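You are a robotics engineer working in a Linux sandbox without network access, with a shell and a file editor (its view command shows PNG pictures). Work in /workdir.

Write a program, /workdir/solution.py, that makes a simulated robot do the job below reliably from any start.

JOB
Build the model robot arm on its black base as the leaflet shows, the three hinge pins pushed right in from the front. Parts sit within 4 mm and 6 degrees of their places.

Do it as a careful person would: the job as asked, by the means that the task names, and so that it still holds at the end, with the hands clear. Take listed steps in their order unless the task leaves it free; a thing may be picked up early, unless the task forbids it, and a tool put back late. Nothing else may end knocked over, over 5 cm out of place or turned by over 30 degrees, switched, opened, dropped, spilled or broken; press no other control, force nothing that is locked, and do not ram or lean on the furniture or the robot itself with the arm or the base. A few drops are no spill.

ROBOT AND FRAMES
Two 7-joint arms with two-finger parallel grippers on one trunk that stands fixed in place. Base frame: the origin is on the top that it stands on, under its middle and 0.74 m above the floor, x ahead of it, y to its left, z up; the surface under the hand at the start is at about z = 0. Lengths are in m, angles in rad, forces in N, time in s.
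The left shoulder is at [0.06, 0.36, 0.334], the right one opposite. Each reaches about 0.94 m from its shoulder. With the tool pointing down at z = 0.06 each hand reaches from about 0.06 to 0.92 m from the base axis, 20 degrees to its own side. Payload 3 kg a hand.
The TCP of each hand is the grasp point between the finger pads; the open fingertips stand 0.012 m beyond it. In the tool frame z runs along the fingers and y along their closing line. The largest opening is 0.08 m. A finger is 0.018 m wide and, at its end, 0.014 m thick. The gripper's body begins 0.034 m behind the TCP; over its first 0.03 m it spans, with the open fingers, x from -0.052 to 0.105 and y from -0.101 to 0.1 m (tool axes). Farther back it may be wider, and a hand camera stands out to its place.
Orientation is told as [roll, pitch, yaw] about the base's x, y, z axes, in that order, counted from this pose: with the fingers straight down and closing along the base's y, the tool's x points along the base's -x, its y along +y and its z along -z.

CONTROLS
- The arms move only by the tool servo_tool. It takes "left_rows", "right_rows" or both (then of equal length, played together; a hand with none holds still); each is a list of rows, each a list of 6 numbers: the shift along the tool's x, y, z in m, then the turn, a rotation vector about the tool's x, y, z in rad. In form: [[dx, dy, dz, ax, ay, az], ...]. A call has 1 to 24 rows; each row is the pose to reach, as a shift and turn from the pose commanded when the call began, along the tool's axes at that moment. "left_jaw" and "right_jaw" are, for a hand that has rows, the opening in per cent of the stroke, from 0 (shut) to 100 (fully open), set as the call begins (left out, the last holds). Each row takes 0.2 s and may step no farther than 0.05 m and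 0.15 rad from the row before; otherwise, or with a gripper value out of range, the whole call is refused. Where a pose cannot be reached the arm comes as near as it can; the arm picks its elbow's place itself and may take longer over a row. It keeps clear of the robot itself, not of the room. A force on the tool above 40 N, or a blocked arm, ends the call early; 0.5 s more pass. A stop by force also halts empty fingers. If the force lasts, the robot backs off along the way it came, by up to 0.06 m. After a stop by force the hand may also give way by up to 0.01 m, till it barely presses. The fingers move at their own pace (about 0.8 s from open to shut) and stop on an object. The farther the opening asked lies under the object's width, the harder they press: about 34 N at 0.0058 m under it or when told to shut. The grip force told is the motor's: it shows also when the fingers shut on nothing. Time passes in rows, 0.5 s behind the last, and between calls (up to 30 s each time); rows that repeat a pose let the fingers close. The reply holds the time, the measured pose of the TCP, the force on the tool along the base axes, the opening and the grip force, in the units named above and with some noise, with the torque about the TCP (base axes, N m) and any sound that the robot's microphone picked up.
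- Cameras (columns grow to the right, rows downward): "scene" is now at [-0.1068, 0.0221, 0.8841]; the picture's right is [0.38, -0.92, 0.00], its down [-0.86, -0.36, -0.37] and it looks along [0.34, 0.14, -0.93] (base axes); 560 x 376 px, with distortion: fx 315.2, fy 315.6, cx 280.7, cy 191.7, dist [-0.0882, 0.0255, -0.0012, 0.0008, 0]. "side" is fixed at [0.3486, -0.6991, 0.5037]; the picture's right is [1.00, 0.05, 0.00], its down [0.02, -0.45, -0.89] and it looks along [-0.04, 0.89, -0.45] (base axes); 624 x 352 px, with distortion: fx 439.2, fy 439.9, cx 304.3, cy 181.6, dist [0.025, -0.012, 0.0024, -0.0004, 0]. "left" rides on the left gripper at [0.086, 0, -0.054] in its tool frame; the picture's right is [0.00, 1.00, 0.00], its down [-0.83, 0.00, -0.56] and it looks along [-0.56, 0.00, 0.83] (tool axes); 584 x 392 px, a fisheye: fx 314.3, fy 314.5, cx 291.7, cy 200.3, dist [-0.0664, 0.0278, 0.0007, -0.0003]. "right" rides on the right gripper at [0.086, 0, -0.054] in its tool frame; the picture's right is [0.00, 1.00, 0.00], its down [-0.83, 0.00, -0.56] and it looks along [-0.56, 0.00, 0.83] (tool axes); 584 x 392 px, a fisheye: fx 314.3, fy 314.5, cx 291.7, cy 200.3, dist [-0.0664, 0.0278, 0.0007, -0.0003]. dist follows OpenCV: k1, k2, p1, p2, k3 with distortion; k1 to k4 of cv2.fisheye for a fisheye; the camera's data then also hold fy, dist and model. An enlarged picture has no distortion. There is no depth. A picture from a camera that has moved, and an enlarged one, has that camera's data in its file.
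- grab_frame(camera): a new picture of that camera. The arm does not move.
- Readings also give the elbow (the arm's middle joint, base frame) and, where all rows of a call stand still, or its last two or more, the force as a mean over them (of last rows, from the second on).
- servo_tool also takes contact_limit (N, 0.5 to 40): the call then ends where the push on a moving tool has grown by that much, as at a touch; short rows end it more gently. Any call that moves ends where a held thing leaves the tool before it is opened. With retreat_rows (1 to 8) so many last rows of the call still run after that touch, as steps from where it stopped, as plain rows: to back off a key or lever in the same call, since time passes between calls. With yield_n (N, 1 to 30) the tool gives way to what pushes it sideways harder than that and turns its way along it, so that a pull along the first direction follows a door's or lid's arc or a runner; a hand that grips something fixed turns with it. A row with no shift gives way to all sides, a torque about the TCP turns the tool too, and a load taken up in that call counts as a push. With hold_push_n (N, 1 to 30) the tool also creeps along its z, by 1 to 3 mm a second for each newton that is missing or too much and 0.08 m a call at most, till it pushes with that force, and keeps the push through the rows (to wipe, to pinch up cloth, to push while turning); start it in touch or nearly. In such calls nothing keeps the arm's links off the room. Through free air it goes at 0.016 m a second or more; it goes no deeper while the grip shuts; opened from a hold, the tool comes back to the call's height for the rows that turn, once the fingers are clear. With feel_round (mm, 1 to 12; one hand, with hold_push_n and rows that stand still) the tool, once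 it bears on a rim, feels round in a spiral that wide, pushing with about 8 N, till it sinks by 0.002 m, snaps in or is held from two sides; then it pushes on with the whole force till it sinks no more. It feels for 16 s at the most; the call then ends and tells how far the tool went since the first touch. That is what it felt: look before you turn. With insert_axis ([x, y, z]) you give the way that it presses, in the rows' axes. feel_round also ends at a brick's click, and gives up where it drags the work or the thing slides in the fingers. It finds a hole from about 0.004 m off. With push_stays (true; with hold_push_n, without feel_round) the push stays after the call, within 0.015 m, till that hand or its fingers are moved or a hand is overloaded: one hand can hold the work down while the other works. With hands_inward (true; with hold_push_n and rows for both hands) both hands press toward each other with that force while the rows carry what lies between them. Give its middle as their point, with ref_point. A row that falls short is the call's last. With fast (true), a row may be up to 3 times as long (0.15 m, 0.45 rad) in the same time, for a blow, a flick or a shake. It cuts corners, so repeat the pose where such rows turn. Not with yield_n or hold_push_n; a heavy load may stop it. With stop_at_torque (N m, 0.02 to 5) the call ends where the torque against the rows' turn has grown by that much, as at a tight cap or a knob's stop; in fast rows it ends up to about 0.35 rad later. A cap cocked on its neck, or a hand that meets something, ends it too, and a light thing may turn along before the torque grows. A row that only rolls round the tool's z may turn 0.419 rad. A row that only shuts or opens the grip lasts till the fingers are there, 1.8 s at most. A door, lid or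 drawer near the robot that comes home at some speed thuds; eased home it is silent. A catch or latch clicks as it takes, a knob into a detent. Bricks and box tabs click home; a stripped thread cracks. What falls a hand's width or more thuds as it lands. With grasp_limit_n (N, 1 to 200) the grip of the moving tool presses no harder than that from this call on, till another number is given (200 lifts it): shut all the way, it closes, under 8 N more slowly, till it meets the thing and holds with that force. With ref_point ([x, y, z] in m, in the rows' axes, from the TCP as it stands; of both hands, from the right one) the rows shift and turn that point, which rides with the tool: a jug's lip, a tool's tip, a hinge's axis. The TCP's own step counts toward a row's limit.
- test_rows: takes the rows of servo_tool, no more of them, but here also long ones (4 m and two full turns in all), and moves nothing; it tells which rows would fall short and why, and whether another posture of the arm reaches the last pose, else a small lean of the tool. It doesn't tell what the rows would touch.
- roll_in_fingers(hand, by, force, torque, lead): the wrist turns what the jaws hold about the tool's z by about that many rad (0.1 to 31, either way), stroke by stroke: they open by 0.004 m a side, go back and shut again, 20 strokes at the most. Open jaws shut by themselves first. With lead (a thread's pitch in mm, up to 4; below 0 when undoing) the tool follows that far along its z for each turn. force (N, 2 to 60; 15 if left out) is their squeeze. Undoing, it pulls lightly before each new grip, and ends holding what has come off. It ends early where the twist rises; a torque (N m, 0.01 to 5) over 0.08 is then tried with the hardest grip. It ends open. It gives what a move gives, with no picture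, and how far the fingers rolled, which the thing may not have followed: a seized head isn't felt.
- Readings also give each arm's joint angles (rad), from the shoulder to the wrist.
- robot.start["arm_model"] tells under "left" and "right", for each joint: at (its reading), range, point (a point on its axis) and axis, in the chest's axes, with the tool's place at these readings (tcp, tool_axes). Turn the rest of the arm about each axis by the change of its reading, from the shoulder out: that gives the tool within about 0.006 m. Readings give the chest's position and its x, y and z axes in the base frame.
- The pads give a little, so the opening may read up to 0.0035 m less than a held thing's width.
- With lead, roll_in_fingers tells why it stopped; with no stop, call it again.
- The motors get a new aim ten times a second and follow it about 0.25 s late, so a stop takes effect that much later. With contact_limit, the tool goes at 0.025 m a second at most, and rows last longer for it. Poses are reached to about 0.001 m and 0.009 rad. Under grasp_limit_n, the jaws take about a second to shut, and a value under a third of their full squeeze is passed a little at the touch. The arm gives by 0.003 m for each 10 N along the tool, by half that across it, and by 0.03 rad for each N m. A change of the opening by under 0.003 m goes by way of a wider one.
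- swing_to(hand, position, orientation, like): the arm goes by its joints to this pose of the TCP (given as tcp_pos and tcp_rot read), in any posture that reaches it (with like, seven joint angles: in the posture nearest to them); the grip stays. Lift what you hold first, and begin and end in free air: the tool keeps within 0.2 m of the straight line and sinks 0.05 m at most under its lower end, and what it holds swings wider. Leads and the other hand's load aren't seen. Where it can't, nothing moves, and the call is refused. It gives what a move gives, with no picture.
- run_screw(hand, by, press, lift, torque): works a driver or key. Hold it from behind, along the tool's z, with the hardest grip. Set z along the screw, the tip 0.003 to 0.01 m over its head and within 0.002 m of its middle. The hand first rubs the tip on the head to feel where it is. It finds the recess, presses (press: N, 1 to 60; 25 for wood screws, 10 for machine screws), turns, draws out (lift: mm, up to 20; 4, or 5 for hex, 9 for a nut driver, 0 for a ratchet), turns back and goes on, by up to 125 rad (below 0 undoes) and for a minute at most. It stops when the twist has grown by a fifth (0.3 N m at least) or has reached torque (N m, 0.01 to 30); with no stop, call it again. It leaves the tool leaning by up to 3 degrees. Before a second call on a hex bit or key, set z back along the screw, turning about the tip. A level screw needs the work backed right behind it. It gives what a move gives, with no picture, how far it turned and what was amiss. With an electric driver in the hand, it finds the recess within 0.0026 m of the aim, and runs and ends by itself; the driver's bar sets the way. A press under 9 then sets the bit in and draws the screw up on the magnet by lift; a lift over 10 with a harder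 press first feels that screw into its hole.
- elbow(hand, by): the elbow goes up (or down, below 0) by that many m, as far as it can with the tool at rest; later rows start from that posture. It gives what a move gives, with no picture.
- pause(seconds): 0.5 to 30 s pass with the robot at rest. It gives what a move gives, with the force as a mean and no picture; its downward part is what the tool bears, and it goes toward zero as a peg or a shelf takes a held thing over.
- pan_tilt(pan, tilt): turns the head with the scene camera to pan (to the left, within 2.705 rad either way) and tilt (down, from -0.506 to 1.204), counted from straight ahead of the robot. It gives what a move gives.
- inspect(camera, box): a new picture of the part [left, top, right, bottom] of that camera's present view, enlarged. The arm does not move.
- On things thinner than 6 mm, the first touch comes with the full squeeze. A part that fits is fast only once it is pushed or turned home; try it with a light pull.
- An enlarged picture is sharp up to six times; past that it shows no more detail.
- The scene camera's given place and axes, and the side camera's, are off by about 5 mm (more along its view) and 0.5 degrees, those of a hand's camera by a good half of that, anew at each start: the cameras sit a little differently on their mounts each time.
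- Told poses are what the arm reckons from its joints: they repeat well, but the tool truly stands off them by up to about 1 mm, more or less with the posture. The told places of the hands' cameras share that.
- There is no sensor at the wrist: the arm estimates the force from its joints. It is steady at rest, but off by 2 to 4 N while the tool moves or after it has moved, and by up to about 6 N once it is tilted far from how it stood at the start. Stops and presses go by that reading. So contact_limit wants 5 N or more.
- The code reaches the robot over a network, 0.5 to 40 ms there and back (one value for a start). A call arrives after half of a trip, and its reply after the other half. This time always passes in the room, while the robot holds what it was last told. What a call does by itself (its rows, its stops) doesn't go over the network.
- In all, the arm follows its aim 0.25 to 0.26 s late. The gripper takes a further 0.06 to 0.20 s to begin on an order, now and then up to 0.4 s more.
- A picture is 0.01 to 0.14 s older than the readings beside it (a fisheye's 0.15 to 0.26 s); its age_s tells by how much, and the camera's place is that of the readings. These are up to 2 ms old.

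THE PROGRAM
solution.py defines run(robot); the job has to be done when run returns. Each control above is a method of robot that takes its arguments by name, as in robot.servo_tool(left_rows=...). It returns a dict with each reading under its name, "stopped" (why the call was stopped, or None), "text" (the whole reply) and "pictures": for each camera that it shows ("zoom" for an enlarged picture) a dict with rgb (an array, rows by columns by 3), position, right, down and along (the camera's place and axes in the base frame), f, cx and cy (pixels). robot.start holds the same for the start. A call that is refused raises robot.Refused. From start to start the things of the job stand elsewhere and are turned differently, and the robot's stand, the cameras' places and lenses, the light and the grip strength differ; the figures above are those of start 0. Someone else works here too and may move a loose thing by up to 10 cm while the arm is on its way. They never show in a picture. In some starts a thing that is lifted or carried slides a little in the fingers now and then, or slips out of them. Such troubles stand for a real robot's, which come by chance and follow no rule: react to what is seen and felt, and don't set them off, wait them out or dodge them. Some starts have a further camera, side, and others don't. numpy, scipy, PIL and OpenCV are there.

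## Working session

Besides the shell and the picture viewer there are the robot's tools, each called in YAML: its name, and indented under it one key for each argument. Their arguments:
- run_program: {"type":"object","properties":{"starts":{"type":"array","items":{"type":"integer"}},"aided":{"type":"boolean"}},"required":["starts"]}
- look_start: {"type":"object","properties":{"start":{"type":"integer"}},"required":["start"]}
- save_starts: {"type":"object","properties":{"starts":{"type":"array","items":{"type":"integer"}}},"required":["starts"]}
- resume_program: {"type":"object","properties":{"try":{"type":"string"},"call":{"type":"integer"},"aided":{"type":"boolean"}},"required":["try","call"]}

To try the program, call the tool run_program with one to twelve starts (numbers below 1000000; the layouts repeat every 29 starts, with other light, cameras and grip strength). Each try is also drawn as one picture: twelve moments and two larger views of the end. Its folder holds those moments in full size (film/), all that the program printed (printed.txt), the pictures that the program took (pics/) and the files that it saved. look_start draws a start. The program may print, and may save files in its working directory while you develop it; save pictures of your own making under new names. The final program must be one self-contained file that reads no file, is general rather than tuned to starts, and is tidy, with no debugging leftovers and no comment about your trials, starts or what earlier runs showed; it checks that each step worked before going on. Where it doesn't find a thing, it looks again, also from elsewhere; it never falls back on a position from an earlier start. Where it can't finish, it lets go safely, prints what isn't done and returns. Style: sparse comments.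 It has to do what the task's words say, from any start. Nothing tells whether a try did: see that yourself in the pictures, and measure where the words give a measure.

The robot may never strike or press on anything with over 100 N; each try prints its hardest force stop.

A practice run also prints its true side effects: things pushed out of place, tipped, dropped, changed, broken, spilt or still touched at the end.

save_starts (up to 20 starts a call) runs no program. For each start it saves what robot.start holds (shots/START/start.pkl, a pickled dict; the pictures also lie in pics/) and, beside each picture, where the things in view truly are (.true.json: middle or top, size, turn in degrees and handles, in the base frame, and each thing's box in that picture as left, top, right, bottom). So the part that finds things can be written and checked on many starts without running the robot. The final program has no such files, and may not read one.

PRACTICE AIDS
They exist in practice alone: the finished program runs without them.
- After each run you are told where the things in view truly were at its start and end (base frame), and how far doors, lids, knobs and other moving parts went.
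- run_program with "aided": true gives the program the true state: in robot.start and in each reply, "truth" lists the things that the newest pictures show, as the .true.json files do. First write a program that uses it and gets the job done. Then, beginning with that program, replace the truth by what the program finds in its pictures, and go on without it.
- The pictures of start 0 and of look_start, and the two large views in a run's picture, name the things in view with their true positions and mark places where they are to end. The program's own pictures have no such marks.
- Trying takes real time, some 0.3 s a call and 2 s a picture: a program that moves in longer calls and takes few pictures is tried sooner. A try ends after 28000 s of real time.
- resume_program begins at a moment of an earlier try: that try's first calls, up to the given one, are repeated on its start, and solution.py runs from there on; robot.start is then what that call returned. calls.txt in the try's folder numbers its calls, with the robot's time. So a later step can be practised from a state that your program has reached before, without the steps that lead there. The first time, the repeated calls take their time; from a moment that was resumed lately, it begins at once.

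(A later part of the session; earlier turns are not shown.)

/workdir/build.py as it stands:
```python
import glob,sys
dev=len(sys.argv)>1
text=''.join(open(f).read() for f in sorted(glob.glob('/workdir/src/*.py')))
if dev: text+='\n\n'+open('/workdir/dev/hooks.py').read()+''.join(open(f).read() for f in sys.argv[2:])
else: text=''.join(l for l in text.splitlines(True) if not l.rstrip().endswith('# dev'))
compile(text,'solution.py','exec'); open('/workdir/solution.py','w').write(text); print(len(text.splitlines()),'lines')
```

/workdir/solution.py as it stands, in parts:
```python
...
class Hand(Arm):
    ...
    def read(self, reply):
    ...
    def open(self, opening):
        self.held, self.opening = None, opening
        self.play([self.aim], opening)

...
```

```bash
cd /workdir && cat src/j_handler.py src/k_job.py dev/hooks.py dev/log.sh
```

```text
# ---------------------------------------------------------------- taking, fitting and checking parts

SLIDES = [(x, z, angle) for angle in (0, -9, 9, -18, 18, -28, 28) for x, z in ((0, 0), (0, 7), (7, 0), (-7, 0), (0, -7))]
OFFSETS = np.array([(0, 0), (0, 0), (1, 0), (-1, 0), (0, 1), (0, -1)]) * 1.4 * MM
HOVER, STAGE = 6 * MM, 17 * MM
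ON_MODEL = spread(1.5, 1.2)


def apart(A, B, shift, angle):
    return any(np.greater(gap(A, B), (shift * MM, angle * DEG)))


def corners_of(parts):
    return np.vstack([part.corners for part in parts])


def doubt(guesses, views, step):
    """How far a held part may be off its host's mouth for all that the views tell."""
    held, host = guesses = [Guess(g.shape, g.T, g.prior, g.about) for g in guesses]
    trace(guesses, views, MM, 200)
    way = host.T[:3, :3] @ step.way
    tip = held.T[:3, 3] + way * (held.shape.corners @ (way @ held.T[:3, :3])).max()
    J = np.hstack([lever(tip - held.about), -lever(tip - host.about)])
    along = np.outer(way, way)
    W = block_diag(np.eye(3) - 0.7 * along, 25 * MM * (np.eye(3) - step.kind.round * along)) @ J
    return np.sqrt(np.trace(W @ np.linalg.inv(equations(guesses, views, MM)[0])[:12, :12] @ W.T))


class Handler(Planner):
    def approach(self, hand, reach):
        """Brings the hand to the start of a reach, with the other arm out of its way."""
        hand.reach = reach
        self.make_way(self.other(hand), self.swept(hand))
        self.travel(hand, reach.trail[0])
        self.assure(hand, [*reach.before, reach.T, *reach.after])
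        hand.rest()

    def swept(self, hand, margin=10 * MM):
        return hand.filled(np.vstack([hand.reach.trail[::3], hand.reach.trail[-1]]), hand.gear, margin)

    def assure(self, hand, poses):
        """Makes sure that the robot will let the hand through these poses."""
        if not hand.reaches(poses):
            self.make_way(self.other(hand), self.swept(hand, 45 * MM))
            if not hand.reaches(poses):
                raise Mishap(f"the {hand.name} arm cannot follow its path")

    def lose(self, part):
        self.parts.remove(part)
        raise Mishap(f"the {part.kind.name} is not where it should be")

    def spot(self, hand, part, reach):
        view = self.view(hand.camera, part.corners, [part], FIXED)
        guess = fit([Guess(part.kind.shape, part.T, ON_MODEL if part.step else ON_TABLE)], [view], reach)
        note("  spot", guess.score(), guess.seen, twist_to(part.T, guess.T, part.middle) * 1e3)  # dev
        keep("pick", [guess], [view], hand=hand.T)  # dev
        if guess.refuted():
            self.refuted.append(part)
            self.lose(part)
        part.T = guess.T
        return view

    def examine(self, part):
        """Looks at a part from the side to tell its ends and faces apart."""
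        side = unit(np.cross(part.T[:3, 0], EZ))

        def dislike(eye):
            way, view = unit(eye - part.middle), self.planned_view(eye, part.corners, [part])
            seen, whole = (len(Edges(view.picture, part.kind.shape, part.T, MM, hiders).local) for hiders in (view.hiders, ()))
            return 6 * (abs(way @ side) - 0.7) ** 2 + 6 * (way[2] - 0.7) ** 2 + 5 * (1 - seen / whole)

        _, q, hand = min(((*self.vantage(hand, part.middle, dislike), hand) for hand in self.hands), key=lambda v: v[0])
        part.examined = True
        if q is not None:
            self.travel(hand, q)
            hand.rest()
            view = self.spot(hand, part, 8 * MM)
            guesses = [fit([Guess(part.kind.shape, part.T @ twin, ON_TABLE)], [view], 4 * MM, 1500) for twin in part.kind.twins]
            note("  twins", [(round(g.score(), 2), round(g.score(lambda e: e.rim >= 0), 2)) for g in guesses])  # dev
            keep("twins", [max(guesses, key=Guess.support)], [view], hand=hand.T)  # dev
            part.T = max(guesses, key=lambda guess: guess.score() + guess.score(lambda e: e.rim >= 0)).T

    def grasp(self, transfer):
        """Closes the fingers on the part; gives how it lay against the plan, or None if that calls for a new one."""
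        hand, reach, part, planned = transfer.hand, transfer.take, transfer.part, transfer.part.T
        hand.open(reach.opening)
        self.approach(hand, reach)
        self.spot(hand, part, 8 * MM)
        if apart(part.T, planned, 4, 5):
            return hand.back_out()
        near = blend(reach.before[0], reach.T, 0.35)
        hand.way_out = [part.T @ inv(planned) @ reach.before[0]]
        hand.move(hand.way_out[0], part.T @ inv(planned) @ near, step=8 * MM)
        hand.rest()
        self.spot(hand, part, 4 * MM)
        change = part.T @ inv(planned)
        hand.settle(change @ near, unit((reach.before[0] - reach.T)[:3, 3]))
        hand.move(change @ reach.T, step=4 * MM, contact_limit=10)
        hand.shut(part, transfer.grip)
        return change

    def pick(self, transfer):
        change = self.grasp(transfer)
        if change is not None:
            transfer.hand.way_out = [change @ T for T in transfer.take.after]
            transfer.hand.back_out()
        return change is not None

    def snap(self, hand, camera, parts, border=8 * MM):
        """A view of the part in the hand and, if there is one, of its host."""
        if not hand.holds:
            raise Mishap(f"the {hand.held.kind.name} has left the fingers")
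        return self.view(camera, corners_of(parts), parts, HAND_CAMERA if camera is hand.camera else OTHER_CAMERA, border)

    def measure(self, hand, parts, views, thorough=False):
        """Fits the held part and its host to the views, with a search for slides in the fingers if need be."""
        part, *hosts = parts
        axes, pads = hand.T[:3, :3], apply(hand.T, PAD_MIDDLE * EZ)
        in_fingers, start = spread([1.5, 0.4, 1.5], [0.6, 2.5, 0.6], axes), part.T
        for search in (True,) if thorough else (False, True):
            fresh = [View(view.picture, view.hiders, view.prior) for view in views]
            if search:
                starts = [twisted(part.T, np.r_[axes @ (x, 0, z) * MM, axes[:, 1] * angle * DEG], pads) for x, z, angle in SLIDES]
                start = best_fit(part.kind.shape, starts, in_fingers, fresh, [(p.kind.shape, p.T) for p in hosts], pads).T
            guesses = [Guess(part.kind.shape, start, in_fingers, pads)] + [Guess(p.kind.shape, p.T, ON_MODEL) for p in hosts]
            fit(guesses, fresh, 5 * MM)
            if not guesses[0].refuted(0.72):
                break
        note("  align", [(round(g.score(), 2), g.seen) for g in guesses], "held", np.kron(np.eye(2), axes.T) @ twist_to(part.T, guesses[0].T, pads) * 1e3, "host", hosts and twist_to(hosts[0].T, guesses[1].T, hosts[0].middle) * 1e3, wrong(*[Part(p.kind, g.T) for p, g in zip(parts, guesses)]))  # dev
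        keep("align " + part.kind.name, guesses, fresh, hand=hand.T)  # dev
        return guesses

    def accept(self, hand, parts, guesses):
        if any(guess.refuted(0.5) for guess in guesses):
            raise Mishap(f"the {hand.held.kind.name} or its seat does not look as it should")
        for part, guess in zip(parts, guesses):
            part.T = guess.T
        hand.grip = Grip(inv(hand.held.T) @ hand.T, hand.grip.width, hand.grip.cost)

    def sits_as_planned(self, transfer):
        hand, parts = transfer.hand, [transfer.part]
        self.accept(hand, parts, self.measure(hand, parts, [self.snap(hand, hand.camera, parts, 18 * MM)], True))
        return not apart(hand.grip.T, transfer.grip.T, 3.5, 4)

    def align(self, hand, step, looks):
        """Measures the held part against its host with its own camera, and with the other from where it helps most."""
        parts, other = [hand.held, self.host(step)], self.other(hand)
        points = corners_of(parts)
        views = [self.snap(hand, hand.camera, parts)]
        guesses = self.measure(hand, parts, views)
        while len(views) <= looks or len(views) < 3 and doubt(guesses, views, step) > 0.55 * MM:
            cost, q = self.vantage(other, (points.min(0) + points.max(0)) / 2,
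                                   lambda eye: 3 / MM * doubt(guesses, views + [self.planned_view(eye, points, parts)], step),
                                   [self.swept(hand)])
            note("  vantage", cost, "doubt", doubt(guesses, views, step) / MM)  # dev
            if q is None or not self.swings(other, q):
                break
            other.open(STROKE)
            views.append(self.snap(hand, other.camera, parts))
            guesses = self.measure(hand, parts, views)
        note("  doubt", doubt(guesses, views, step) / MM)  # dev
        self.accept(hand, parts, guesses)

    def seat_pose(self, hand, step, short):
        """The tool's pose that has the held part that far short of its place."""
        return shifted(step.kind.nearest(self.goal(step), hand.held.T) @ hand.grip.T, -short * self.way(step))

    def short(self, part, step):
        return (self.goal(step)[:3, 3] - part.T[:3, 3]) @ self.way(step)

    def cameras(self, hand, points):
        """The hands' cameras that have the points in view, this hand's first."""
        other = self.other(hand).camera
        return [hand.camera] + [other] * bool(other.shows(points).mean() > 0.6 and np.linalg.norm(other.eye - points[0]) < 0.45)

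    def push_home(self, hand, step):
        """Slides the held part in, by stages where the model could be pushed over; tells whether it got home."""
        parts, way, stalls = [hand.held, self.host(step)], self.way(step), 0
        level = abs(way[2]) < 0.5
        while stalls < 2:
            before = self.short(hand.held, step)
            left = before - STAGE if level and before > STAGE + 3 * MM else -1.5 * MM
            stopped = hand.play(straight(hand.aim, shifted(hand.aim, (before - left) * way), 2.5 * MM),
                                contact_limit=5 if level else 5 + 2 * stalls)
            if level or not hand.holds:
                hand.rest()
                view = self.snap(hand, self.cameras(hand, corners_of(parts))[-1], parts)
                self.accept(hand, parts, self.measure(hand, parts, [view]))
            now = self.short(hand.held, step)
            note("  short", now * 1e3, "push", hand.force @ way, wrong(*parts))  # dev
            if now < (1.2 + stalls) * MM:
                return True
            stalls += int(now > before - 3 * MM or now > left + 3.5 * MM and not stopped)
        return False

    def seat(self, hand, step):
        """Lines the held part up before its seat and slides it in, a little to each side if it will not go."""
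        start, across = hand.aim, self.host(step).T[:3, :3] @ np.eye(3)[abs(step.way) < 0.5].T
        for attempt, offset in enumerate(OFFSETS):
            for _ in range(3):
                hover = self.seat_pose(hand, step, step.depth + HOVER)
                hand.way_out = [hover, start]
                hand.move(hover, step=5 * MM, contact_limit=10)
                hand.rest()
                self.align(hand, step, 1 + (attempt == 1))
                if not apart(hover, self.seat_pose(hand, step, step.depth + HOVER), 4, 4):
                    break
            self.assure(hand, [self.seat_pose(hand, step, 0)] + [self.seat_pose(hand, step, 0) @ inv(hand.reach.T) @ hand.reach.after[0]])
            hand.settle(shifted(self.seat_pose(hand, step, step.depth + 2.5 * MM), across @ offset), -self.way(step))
            if self.push_home(hand, step):
                return
            hand.move(shifted(hand.aim, (self.short(hand.held, step) - step.depth - HOVER) * self.way(step)), step=4 * MM)
        raise Mishap(f"the {step.title} does not go in")

    def release(self, hand, way_out):
        hand.way_out = [hand.aim @ inv(hand.reach.T) @ T for T in way_out]
        hand.open(hand.reach.opening)
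        hand.back_out()

    def insert(self, transfer):
        hand, step = transfer.hand, transfer.goal.step
        self.approach(hand, transfer.put)
        if self.sits_as_planned(transfer):
            self.seat(hand, step)
            hand.held.step = step
            self.release(hand, transfer.put.after)
            hand.open(STROKE)
            self.check([step], self.cameras(hand, transfer.part.corners))

    def set_down(self, transfer):
        hand, part = transfer.hand, transfer.part
        self.approach(hand, transfer.put)
        if not self.sits_as_planned(transfer):
            return
        goal = part.kind.nearest(transfer.goal.T, part.T)
        T = goal @ hand.grip.T
        hand.way_out = [shifted(T, DOWN_TO_TABLE), hand.aim]
        hand.move(hand.way_out[0])
        hand.settle(shifted(T, 7 * MM * EZ), EZ)
        for _ in range(3):
            if hand.T[2, 3] > T[2, 3] + MM:
                hand.play(straight(hand.aim, shifted(T, -2 * MM * EZ), 1.5 * MM), contact_limit=5)
        part.moves += 1
        self.release(hand, transfer.put.after)
        part.T = goal

    def check(self, steps, cameras):
        """Measures fitted parts against their hosts; one that is gone counts as not fitted."""
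        parts = list(dict.fromkeys(p for step in steps for p in (self.host(step), self.fitted(step))))
        views = [self.view(camera, corners_of(parts), parts, OTHER_CAMERA) for camera in cameras]
        guesses = [Guess(p.kind.shape, p.T, spread(1, 1)) for p in parts]
        fit(guesses, views, 4 * MM)
        keep("after " + steps[-1].title, guesses, views)  # dev
        for part, guess in zip(parts, guesses):
            part.T = guess.T
        for step in steps:
            part = self.fitted(step)
            home = step.kind.nearest(self.goal(step), part.T)
            starts = [part.T] + [shifted(home, -self.way(step) * s) for s in np.arange(0, step.depth, 6 * MM)]
            guess = best_fit(step.kind.shape, starts, ON_MODEL, views, [(p.kind.shape, p.T) for p in parts if p is not part])
            part.T = guess.T
            note("  check", step.title, guess.score(), guess.seen, "rel", twist_to(step.place, step.kind.nearest(inv(self.host(step).T) @ part.T, step.place), step.place[:3, 3]) * 1e3, wrong(part, self.host(step)))  # dev
            if guess.refuted(0.45):
                self.lose(part)


# ---------------------------------------------------------------- the job

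class Job(Handler):
    def advance(self):
        for part in self.standing():
            if not part.examined:
                self.examine(part)
        transfer = self.plan()
        if not transfer:
            raise Unfinished(f"no way to fit the {self.undone()[0].title}")
        note("STEP", self.undone()[0].title, transfer.part.kind.name, transfer.hand.name, "fit" if transfer.goal.step else "aside", transfer.take.T[:3, 2], transfer.put.T[:3, 2], "skew", transfer.take.skew)  # dev
        if transfer.hand.held or self.pick(transfer):
            (self.insert if transfer.goal.step else self.set_down)(transfer)

    def recover(self):
        for hand in self.hands:
            hand.rest()
            hand.shunned += [hand.reach.T] if hand.reach else []
            if not hand.holds:
                if hand.held:
                    self.parts.remove(hand.held)
                hand.open(hand.opening)
            hand.back_out()
        if not any(hand.held for hand in self.hands):
            self.survey()

    def build(self):
        self.first_survey()
        mishaps = 0
        while self.undone() and mishaps < 6:
            try:
                self.advance()
            except Mishap as mishap:
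                note("MISHAP", mishap)  # dev
                mishaps += 1
                self.recover()
        for hand in self.hands:
            self.travel(hand, PARKED)


def run(robot):
    robot = Recorder(robot)  # dev
    Job(robot).build()
import pickle, time
np.set_printoptions(precision=2, suppress=True, linewidth=250)
_T0 = time.process_time(); _N = [0]; _W0 = time.time(); _TRUTH = [[]]
def note(*a):
    with open("log.txt", "a") as f: print(f"{time.process_time()-_T0:3.0f}/{(time.time()-_W0)/60:.1f}", *[f"{x:.3f}" if isinstance(x, float) else str(x).replace("\n", "") for x in a], file=f)
def keep(tag, guesses, views, **more):
    _N[0] += 1
    names = {id(k.shape): k.name for k in KIT}
    rec = dict(tag=tag, guesses=[(names.get(id(g.shape)), g.start, g.T, g.prior, g.about) for g in guesses], more=more,
               views=[dict(rgb=cv2.imencode(".jpg", v.picture.rgb, [1, 97])[1], start=v.start, T=v.picture.T, f=v.picture.f, centre=v.picture.centre, prior=v.prior,
                           hiders=[(names.get(id(s), getattr(s, "width", None)), T) for s, T in v.hiders]) for v in views])
    with open("looks.pkl", "ab") as f: pickle.dump(rec, f)
    note("  kept", _N[0] - 1, tag)
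_S = [0]
def keep_survey(job, sights):
    _S[0] += 1
    if _S[0] == 1: pickle.dump((heights(sights, job.parts, 0.06), [(p.kind.name, p.T) for p in job.parts]), open("map.pkl", "wb"))
    out = [dict(name=s.camera.name, rgb=cv2.imencode(".jpg", s.picture.rgb.clip(0, 255).round().astype(np.uint8), [1, 95])[1], blind=np.packbits(s.picture.blind), T=s.picture.T, f=s.picture.f, centre=s.picture.centre) for s in sights]
    pickle.dump(dict(pics=out, parts=[(p.kind.name, p.T) for p in job.parts]), open(f"survey{_S[0]}.pkl", "wb"))
    note("survey", _S[0], len(sights), "lacking", [k.name for k in job.lacking()])
def wrong(*parts):
    e = []
    for p in parts:
        c = [np.array(t["centre"]) - p.middle for t in _TRUTH[0][:18] if t["name"].endswith(p.kind.name)]
        if not c: return ""
        e.append(min(c, key=np.linalg.norm) * 1e3)
    return "wrong %s" % np.round(e[0] - sum(e[1:]), 1)
def odd(reply):
    usual = ("time", "left_", "right_", "chest", "head", "left joints", "right joints", "stopped")
    return [l for l in reply["text"].splitlines() if not l.startswith(usual)] or ""
def dev_resume(robot):
    if "left" not in robot.start.get("pictures", {}):
        robot.start["pictures"] = {n: robot.grab_frame(camera=n)["pictures"][n] for n in ("left", "right", "scene")}
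class Recorder:
    def __init__(self, robot):
        self.robot, self.Refused, self.start = robot, robot.Refused, robot.start
        self.save("start", {}, robot.start)
    def save(self, name, args, reply):
        if isinstance(reply, dict):
            reply = dict(reply, pictures={k: {a: b for a, b in v.items() if a != "rgb"} for k, v in (reply.get("pictures") or {}).items()})
        with open("calls.pkl", "ab") as f: pickle.dump((name, args, reply), f)
    def __getattr__(self, name):
        def call(**args):
            try: reply = getattr(self.robot, name)(**args)
            except self.Refused as e: self.save(name, args, str(e)); raise
            if reply.get("truth"): _TRUTH[0] = reply["truth"] + _TRUTH[0][:40]
            self.save(name, args, reply); return reply
        return call
#!/bin/bash
# dev/log.sh RUN_start [width] : short log
grep -hv "kept\|swing.* $\|calib \|found\|matched\|still\|starts\|play.*{} err.*w [0-9.]*  $\|_jaw.*w [0-9.]*  $\|: 10} err.*w [0-9.]*  $" /workdir/runs/$1*/log.txt | sed 's/  */ /g; s/contact_limit/cl/; s/stopped in row \([0-9]*\) (.* hand): the force on the tool changed.*/TOUCH \1/; s/\([0-9]\.[0-9]\)[0-9]\([] ]\)/\1\2/g' | cut -c1-${2:-170}
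```

```bash
cd /workdir && export OMP_NUM_THREADS=1 OPENBLAS_NUM_THREADS=1 && sed -i 's/doubt(guesses, views, step) > 0.55 \* MM/doubt(guesses, views, step) > 0.65 * MM/' src/j_handler.py && python build.py dev && python -c "import ast;ast.parse(open('solution.py').read())" && python -m pyflakes solution.py 2>&1 | head
```

```text
2353 lines
python3.13: No module named pyflakes
```

run_program:
  starts: [0,1,2,4,8]
  aided: true

```text
start 0: the program ran to its end; ended at 1006 s after 845 calls; force stops 0; side effects: none; picture: runs/027_start0/film.png
truly, at the start (base frame, m): model base middle [0.298, 0.176, 0.032], turned -122.0 degrees; dial ring middle [0.427, 0.341, 0.005], turned -165.0 degrees; turret middle [0.162, 0.505, 0.035], turned 41.0 degrees; lower arm middle [0.27, 0.358, 0.01], turned -86.0 degrees; elbow housing middle [0.286, 0.487, 0.045], turned -56.0 degrees; forearm middle [0.122, -0.168, 0.016], turned 112.0 degrees; wrist housing middle [0.088, 0.131, 0.018], turned 106.0 degrees; hinge pin middle [0.324, -0.006, 0.014], turned -74.0 degrees; hinge pin middle [0.339, -0.055, 0.014], turned -74.0 degrees; hinge pin middle [0.352, -0.102, 0.014], turned -74.0 degrees; axis motor middle [0.333, -0.189, 0.02], turned 30.0 degrees; axis motor middle [0.107, 0.22, 0.02], turned -47.0 degrees; axis motor middle [0.251, -0.043, 0.02], turned 31.0 degrees; tool flange middle [0.413, 0.126, 0.018], turned 53.0 degrees; stylus middle [0.453, -0.227, 0.046], turned -85.0 degrees; leaflet middle [0.621, 0.072, 0.133], turned -82.0 degrees
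truly, at the end (base frame, m): model base middle [0.298, 0.175, 0.032], turned -122.0 degrees; dial ring middle [0.294, 0.171, 0.041], turned -122.0 degrees; turret middle [0.294, 0.17, 0.081], turned -122.0 degrees; lower arm middle [0.295, 0.171, 0.127], turned -122.0 degrees; elbow housing middle [0.283, 0.152, 0.186], turned 58.0 degrees; forearm middle [0.321, 0.212, 0.198], turned 58.0 degrees; wrist housing middle [0.351, 0.26, 0.194], turned 58.0 degrees; hinge pin middle [0.299, 0.168, 0.096], turned 58.0 degrees; hinge pin middle [0.345, 0.24, 0.195], turned 57.0 degrees; hinge pin middle [0.3, 0.168, 0.158], turned 58.0 degrees; axis motor middle [0.267, 0.127, 0.208], turned 98.0 degrees; axis motor middle [0.296, 0.173, 0.24], turned -12.0 degrees; axis motor middle [0.322, 0.214, 0.028], turned 159.0 degrees; tool flange middle [0.36, 0.276, 0.205], turned 131.0 degrees; stylus middle [0.36, 0.275, 0.199], turned -71.0 degrees

start 1: the program ran to its end; ended at 1232 s after 1035 calls; force stops 0; side effects: none; picture: runs/027_start1/film.png
truly, at the start (base frame, m): model base middle [0.326, -0.006, 0.032], turned -173.0 degrees; dial ring middle [0.301, 0.305, 0.005], turned -148.0 degrees; turret middle [0.165, 0.175, 0.035], turned -134.0 degrees; lower arm middle [0.366, 0.145, 0.01], turned -57.0 degrees; elbow housing middle [0.407, 0.265, 0.045], turned 140.0 degrees; forearm middle [0.158, 0.042, 0.016], turned 73.0 degrees; wrist housing middle [0.22, -0.312, 0.018], turned -133.0 degrees; hinge pin middle [0.298, -0.141, 0.014], turned -86.0 degrees; hinge pin middle [0.302, -0.192, 0.014], turned -85.0 degrees; hinge pin middle [0.305, -0.241, 0.014], turned -86.0 degrees; axis motor middle [0.268, 0.104, 0.02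], turned 132.0 degrees; axis motor middle [0.493, -0.428, 0.02], turned -30.0 degrees; axis motor middle [0.256, -0.406, 0.02], turned -72.0 degrees; tool flange middle [0.401, -0.116, 0.018], turned 141.0 degrees; stylus middle [0.425, -0.423, 0.046], turned -82.0 degrees; leaflet middle [0.605, -0.114, 0.133], turned -101.0 degrees
truly, at the end (base frame, m): model base middle [0.325, -0.006, 0.032], turned -173.0 degrees; dial ring middle [0.319, -0.007, 0.041], turned -174.0 degrees; turret middle [0.319, -0.007, 0.081], turned 6.0 degrees; lower arm middle [0.32, -0.007, 0.127], turned -174.0 degrees; elbow housing middle [0.298, -0.009, 0.186], turned 6.0 degrees; forearm middle [0.369, -0.002, 0.198], turned 5.0 degrees; wrist housing middle [0.425, 0.003, 0.194], turned 5.0 degrees; hinge pin middle [0.319, -0.001, 0.096], turned -175.0 degrees; hinge pin middle [0.321, -0.012, 0.158], turned 5.0 degrees; hinge pin middle [0.406, -0.004, 0.195], turned 4.0 degrees; axis motor middle [0.371, -0.001, 0.028], turned 92.0 degrees; axis motor middle [0.323, -0.007, 0.24], turned 124.0 degrees; axis motor middle [0.27, -0.012, 0.208], turned 149.0 degrees; tool flange middle [0.443, 0.004, 0.205], turned 39.0 degrees; stylus middle [0.443, 0.004, 0.198], turned 83.0 degrees

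start 2: the program ran to its end; ended at 827 s after 655 calls; force stops 0; side effects: none; picture: runs/027_start2/film.png
truly, at the start (base frame, m): model base middle [0.377, 0.2, 0.032], turned -9.0 degrees; dial ring middle [0.251, 0.047, 0.005], turned -83.0 degrees; turret middle [0.217, 0.311, 0.035], turned 74.0 degrees; lower arm middle [0.389, 0.319, 0.01], turned -95.0 degrees; elbow housing middle [0.26, 0.471, 0.045], turned 141.0 degrees; forearm middle [0.194, 0.169, 0.016], turned 104.0 degrees; wrist housing middle [0.148, -0.211, 0.018], turned -62.0 degrees; hinge pin middle [0.216, -0.028, 0.014], turned -95.0 degrees; hinge pin middle [0.212, -0.079, 0.014], turned -95.0 degrees; hinge pin middle [0.208, -0.128, 0.014], turned -95.0 degrees; axis motor middle [0.432, 0.098, 0.02], turned 70.0 degrees; axis motor middle [0.095, 0.053, 0.02], turned 126.0 degrees; axis motor middle [0.501, -0.215, 0.02], turned 9.0 degrees; tool flange middle [0.281, -0.173, 0.018], turned -72.0 degrees; stylus middle [0.403, -0.24, 0.046], turned -94.0 degrees; leaflet middle [0.622, 0.109, 0.133], turned -83.0 degrees
truly, at the end (base frame, m): model base middle [0.377, 0.2, 0.032], turned -9.0 degrees; dial ring middle [0.383, 0.199, 0.041], turned -99.0 degrees; turret middle [0.383, 0.199, 0.081], turned -9.0 degrees; lower arm middle [0.383, 0.199, 0.127], turned 171.0 degrees; elbow housing middle [0.362, 0.202, 0.186], turned -9.0 degrees; forearm middle [0.432, 0.192, 0.198], turned -8.0 degrees; wrist housing middle [0.488, 0.184, 0.194], turned -8.0 degrees; hinge pin middle [0.467, 0.178, 0.195], turned -7.0 degrees; hinge pin middle [0.383, 0.194, 0.158], turned -9.0 degrees; hinge pin middle [0.384, 0.204, 0.096], turned 171.0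 degrees; axis motor middle [0.333, 0.207, 0.208], turned 105.0 degrees; axis motor middle [0.386, 0.198, 0.24], turned 25.0 degrees; axis motor middle [0.331, 0.208, 0.028], turned -151.0 degrees; tool flange middle [0.506, 0.181, 0.205], turned -12.0 degrees; stylus middle [0.506, 0.181, 0.198], turned -101.0 degrees

start 4: the program crashed; ended at 800 s after 705 calls; force stops 0; side effects: none; picture: runs/027_start4/film.png
truly, at the start (base frame, m): model base middle [0.29, 0.138, 0.032], turned -87.0 degrees; dial ring middle [0.156, 0.259, 0.005], turned -1.0 degrees; turret middle [0.464, 0.399, 0.035], turned -112.0 degrees; lower arm middle [0.444, 0.204, 0.01], turned -54.0 degrees; elbow housing middle [0.339, 0.39, 0.045], turned 157.0 degrees; forearm middle [0.298, 0.283, 0.016], turned 35.0 degrees; wrist housing middle [0.234, -0.218, 0.018], turned -50.0 degrees; hinge pin middle [0.344, -0.04, 0.014], turned -88.0 degrees; hinge pin middle [0.346, -0.091, 0.014], turned -88.0 degrees; hinge pin middle [0.348, -0.14, 0.014], turned -88.0 degrees; axis motor middle [0.223, -0.144, 0.02], turned -2.0 degrees; axis motor middle [0.45, 0.063, 0.02], turned 45.0 degrees; axis motor middle [0.191, 0.117, 0.02], turned -31.0 degrees; tool flange middle [0.203, -0.073, 0.018], turned 66.0 degrees; stylus middle [0.419, -0.242, 0.046], turned -101.0 degrees; leaflet middle [0.62, 0.062, 0.133], turned -92.0 degrees
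truly, at the end (base frame, m): model base middle [0.29, 0.138, 0.032], turned -87.0 degrees; dial ring middle [0.29, 0.132, 0.041], turned 2.0 degrees; turret middle [0.29, 0.132, 0.081], turned -87.0 degrees; lower arm middle [0.29, 0.132, 0.127], turned -87.0 degrees; elbow housing middle [0.291, 0.107, 0.185], turned 93.0 degrees; forearm middle [0.036, -0.814, 0.02], turned 45.0 degrees; wrist housing middle [0.234, -0.218, 0.018], turned -50.0 degrees; hinge pin middle [0.344, -0.039, 0.014], turned -88.0 degrees; hinge pin middle [0.295, 0.132, 0.158], turned 93.0 degrees; hinge pin middle [0.296, 0.132, 0.096], turned 92.0 degrees; axis motor middle [0.288, 0.184, 0.028], turned 37.0 degrees; axis motor middle [0.293, 0.077, 0.205], turned 106.0 degrees; axis motor middle [0.29, 0.129, 0.241], turned 128.0 degrees; tool flange middle [0.203, -0.073, 0.018], turned 66.0 degrees; stylus middle [0.419, -0.242, 0.046], turned -101.0 degrees; ring pin middle [0.241, -0.877, 0.028], turned -90.0 degrees
Traceback (most recent call last):
  File "solution.py", line 2292, in build
    self.advance()
    ~~~~~~~~~~~~^^
  File "solution.py", line 2272, in advance
    if transfer.hand.held or self.pick(transfer):
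                             ~~~~~~~~~^^^^^^^^^^
  File "solution.py", line 2097, in pick
    change = self.grasp(transfer)
  File "solution.py", line 2082, in grasp
    self.spot(hand, part, 8 * MM)
    ~~~~~~~~~^^^^^^^^^^^^^^^^^^^^
  File "solution.py", line 2053, in spot
    self.lose(part)
    ~~~~~~~~~^^^^^^
  File "solution.py", line 2044, in lose
    raise Mishap(f"the {part.kind.name} is not where it should be")
<run_path>.Mishap: the forearm is not where it should be

During handling of the above exception, another exception occurred:

Traceback (most recent call last):
  File "solution.py", line 2303, in run
    Job(robot).build()
    ~~~~~~~~~~~~~~~~^^
  File "solution.py", line 2296, in build
    self.recover()
    ~~~~~~~~~~~~^^
  File "solution.py", line 2285, in recover
    self.survey()
    ~~~~~~~~~~~^^
  File "solution.py", line 1812, in survey
    sights = [next(more)]
              ~~~~^^^^^^
  File "solution.py", line 1726, in sights
    self.travel(hand, PARKED)
    ~~~~~~~~~~~^^^^^^^^^^^^^^
  File "solution.py", line 1668, in travel
    raise Mishap(f"no way for the {hand.name} arm")
<run_path>.Mishap: no way for the left arm

start 8: the program ran to its end; ended at 902 s after 763 calls; force stops 0; side effects: none; picture: runs/027_start8/film.png
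truly, at the start (base frame, m): model base middle [0.328, 0.19, 0.032], turned -80.0 degrees; dial ring middle [0.446, 0.442, 0.005], turned 127.0 degrees; turret middle [0.221, 0.445, 0.035], turned -28.0 degrees; lower arm middle [0.408, 0.334, 0.01], turned -90.0 degrees; elbow housing middle [0.154, 0.148, 0.045], turned 121.0 degrees; forearm middle [0.058, -0.171, 0.016], turned -160.0 degrees; wrist housing middle [0.281, 0.061, 0.018], turned 28.0 degrees; hinge pin middle [0.333, -0.044, 0.014], turned -90.0 degrees; hinge pin middle [0.333, -0.095, 0.014], turned -90.0 degrees; hinge pin middle [0.333, -0.144, 0.014], turned -90.0 degrees; axis motor middle [0.547, -0.11, 0.02], turned -68.0 degrees; axis motor middle [0.279, -0.225, 0.02], turned -54.0 degrees; axis motor middle [0.154, -0.073, 0.02], turned 179.0 degrees; tool flange middle [0.365, -0.324, 0.018], turned 18.0 degrees; stylus middle [0.405, -0.247, 0.046], turned -90.0 degrees; leaflet middle [0.631, 0.176, 0.133], turned -87.0 degrees
truly, at the end (base frame, m): model base middle [0.328, 0.19, 0.032], turned -80.0 degrees; dial ring middle [0.329, 0.184, 0.041], turned -170.0 degrees; turret middle [0.33, 0.184, 0.081], turned -80.0 degrees; lower arm middle [0.33, 0.183, 0.127], turned 100.0 degrees; elbow housing middle [0.326, 0.205, 0.186], turned -80.0 degrees; forearm middle [0.339, 0.135, 0.198], turned -79.0 degrees; wrist housing middle [0.35, 0.079, 0.194], turned -79.0 degrees; hinge pin middle [0.324, 0.182, 0.158], turned -78.0 degrees; hinge pin middle [0.325, 0.183, 0.096], turned -79.0 degrees; hinge pin middle [0.341, 0.098, 0.195], turned -80.0 degrees; axis motor middle [0.321, 0.233, 0.208], turned -64.0 degrees; axis motor middle [0.33, 0.18, 0.24], turned -123.0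 degrees; axis motor middle [0.32, 0.235, 0.028], turned -91.0 degrees; tool flange middle [0.353, 0.062, 0.205], turned -121.0 degrees; stylus middle [0.353, 0.062, 0.198], turned -127.0 degrees
solution.py:1526: RuntimeWarning: invalid value encountered in divide
  kernel = np.float32(np.dstack([0.5 * inside / inside.sum() - 0.3 * ring / ring.sum(), 0.2 * whole / whole.sum()]))
```

```bash
cd /workdir && for s in 0 1 2 4 8; do tail -1 runs/027_start$s/log.txt | cut -c1-60; grep -c MISHAP runs/027_start$s/log.txt; done; grep -h "MISHAP\|STEP\|check" runs/027_start0/log.txt | sed 's/  */ /g' | cut -c1-170
```

```text
103/29.7 swing right t 1005.600 dq [ 0.02 -0.   -0.01  0.   
1
102/42.9 swing right t 1231.900 dq [-0.  0.  0. -0.  0.  0. 
4
 78/22.2 swing right t 826.900 dq [-0.  0.  0. -0.  0.  0. -
0
112/23.4 no route left [0.248, -0.243, 2.149, 2.815, -0.49, 
5
 67/24.3 swing right t 901.800 dq [ 0. -0. -0.  0. -0. -0.  
1
 33/4.3 STEP dial ring dial ring left fit [-0.04 0.17 -0.98] [-0.14 0.09 -0.99] skew 0.000
 35/5.2 check dial ring 0.954 303 rel [ 0. -0.54 0.27 -7.8 6.24 -13.83] wrong [-0.3 -0.1 -0.3]
 35/5.2 STEP turret turret left fit [-0.38 -0.33 -0.87] [ 0.26 0.43 -0.87] skew 0.000
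 38/6.8 check turret 0.969 250 rel [ 0.11 -0.15 0.3 -2. 0.35 2.93] wrong [-0.6 0.2 -0.3]
 39/6.8 STEP lower arm lower arm right fit [-0. -0.01 -1. ] [-0.85 0.53 0. ] skew 0.000
 41/8.0 check lower arm 0.936 161 rel [ -1.3 -0.72 0.09 8.43 -15.03 -24.25] wrong [ 0. 0.7 -0.4]
 43/8.0 STEP shoulder pin hinge pin left fit [ 0.25 0.06 -0.97] [-0.57 -0.46 -0.68] skew 0.000
 46/9.4 check shoulder pin 0.913 155 rel [ 0.5 -0.25 -0.5 -0.94 -0. -14.17] wrong [-0.6 -0.4 -0.8]
 47/9.4 STEP elbow housing elbow housing left fit [ 0.1 -0.14 -0.99] [ 0.09 0.15 -0.98] skew 0.000
 49/10.7 check elbow housing 0.909 410 rel [ 0.09 -0.69 0.12 -0.26 9.17 16.09] wrong [-0.2 -0.2 -0.2]
 50/10.7 STEP elbow pin hinge pin left fit [ 0.41 0.11 -0.91] [-0.6 -0.15 -0.78] skew 0.000
 52/11.9 check elbow pin 0.830 100 rel [-0.71 -0.91 2.43 60.37 0. 23.37] wrong [ 0. 0.6 -1.6]
 53/11.9 STEP base motor axis motor left fit [-0.2 0.54 -0.82] [-0.3 -0.49 -0.82] skew 0.000
 55/13.0 check base motor 0.885 387 rel [ 0.44 -0.28 0.17 -2.8 1.74 0. ] wrong [-0.1 0. -0.2]
 55/13.0 STEP shelf motor axis motor left fit [-0. -0. -1.] [-0. -0. -1.] skew 0.000
 57/14.1 check shelf motor 0.937 344 rel [ 0.69 0.44 -0.23 7.62 -7.67 0. ] wrong [0.2 0.4 0.1]
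 58/14.1 STEP top motor axis motor right fit [-0.28 0.32 -0.91] [-0.4 -0.07 -0.91] skew 0.000
 60/14.8 STEP top motor axis motor right fit [-0.42 0.16 -0.9 ] [-0.42 0.16 -0.9 ] skew 0.000
 64/15.5 check top motor 0.945 315 rel [-0.23 0.26 -0.35 -0.39 3.06 0. ] wrong [ 1. -0.1 0.7]
 64/15.5 STEP forearm forearm left fit [ 0.13 -0.3 -0.94] [-0.17 -0.27 -0.95] skew 0.000
 71/17.7 MISHAP the forearm or its seat does not look as it should
 71/17.8 STEP forearm forearm left fit [-0.22 -0.21 -0.95] [-0.22 -0.21 -0.95] skew 0.000
 85/23.6 check forearm 0.754 180 rel [ -0.68 -0.66 -0.21 -69.22 3.44 2.06] wrong [-0.5 0.5 -0.9]
 85/23.6 STEP wrist housing wrist housing right fit [-0.01 0.01 -1. ] [ 0.06 -0.04 -1. ] skew 0.000
 95/26.3 check wrist housing 0.968 351 rel [-1.2 0.75 0.35 75.79 3.65 3.91] wrong [ 1.1 0.5 -0.7]
 96/26.3 STEP wrist pin hinge pin left fit [ 0.26 0.04 -0.97] [-0.23 0.11 -0.97] skew 0.000
 96/26.5 STEP wrist pin hinge pin right fit [ 0.33 0.09 -0.94] [-0.3 0.16 -0.94] skew 0.000
 98/27.7 check wrist pin 0.958 92 rel [-0.31 -1.72 -0.06 15.48 -0. -3.14] wrong [-0.6 0.8 -0.1]
 99/27.7 STEP tool flange tool flange right fit [ 0.08 -0.03 -1. ] [ 0.03 0.05 -1. ] skew 0.000
101/28.5 check tool flange 0.916 388 rel [-0.59 -0.02 0.47 5.24 7.69 0. ] wrong [ 0.3 -0.3 -0.1]
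101/28.5 STEP stylus stylus right fit [-0. 0. -1.] [-0.04 -0.05 -1. ] skew 0.000
103/29.6 check stylus 0.926 86 rel [ 0.09 -0.08 -0.9 -1.21 -3.18 0. ] wrong [ 0.3 -0.5 0.9]
```

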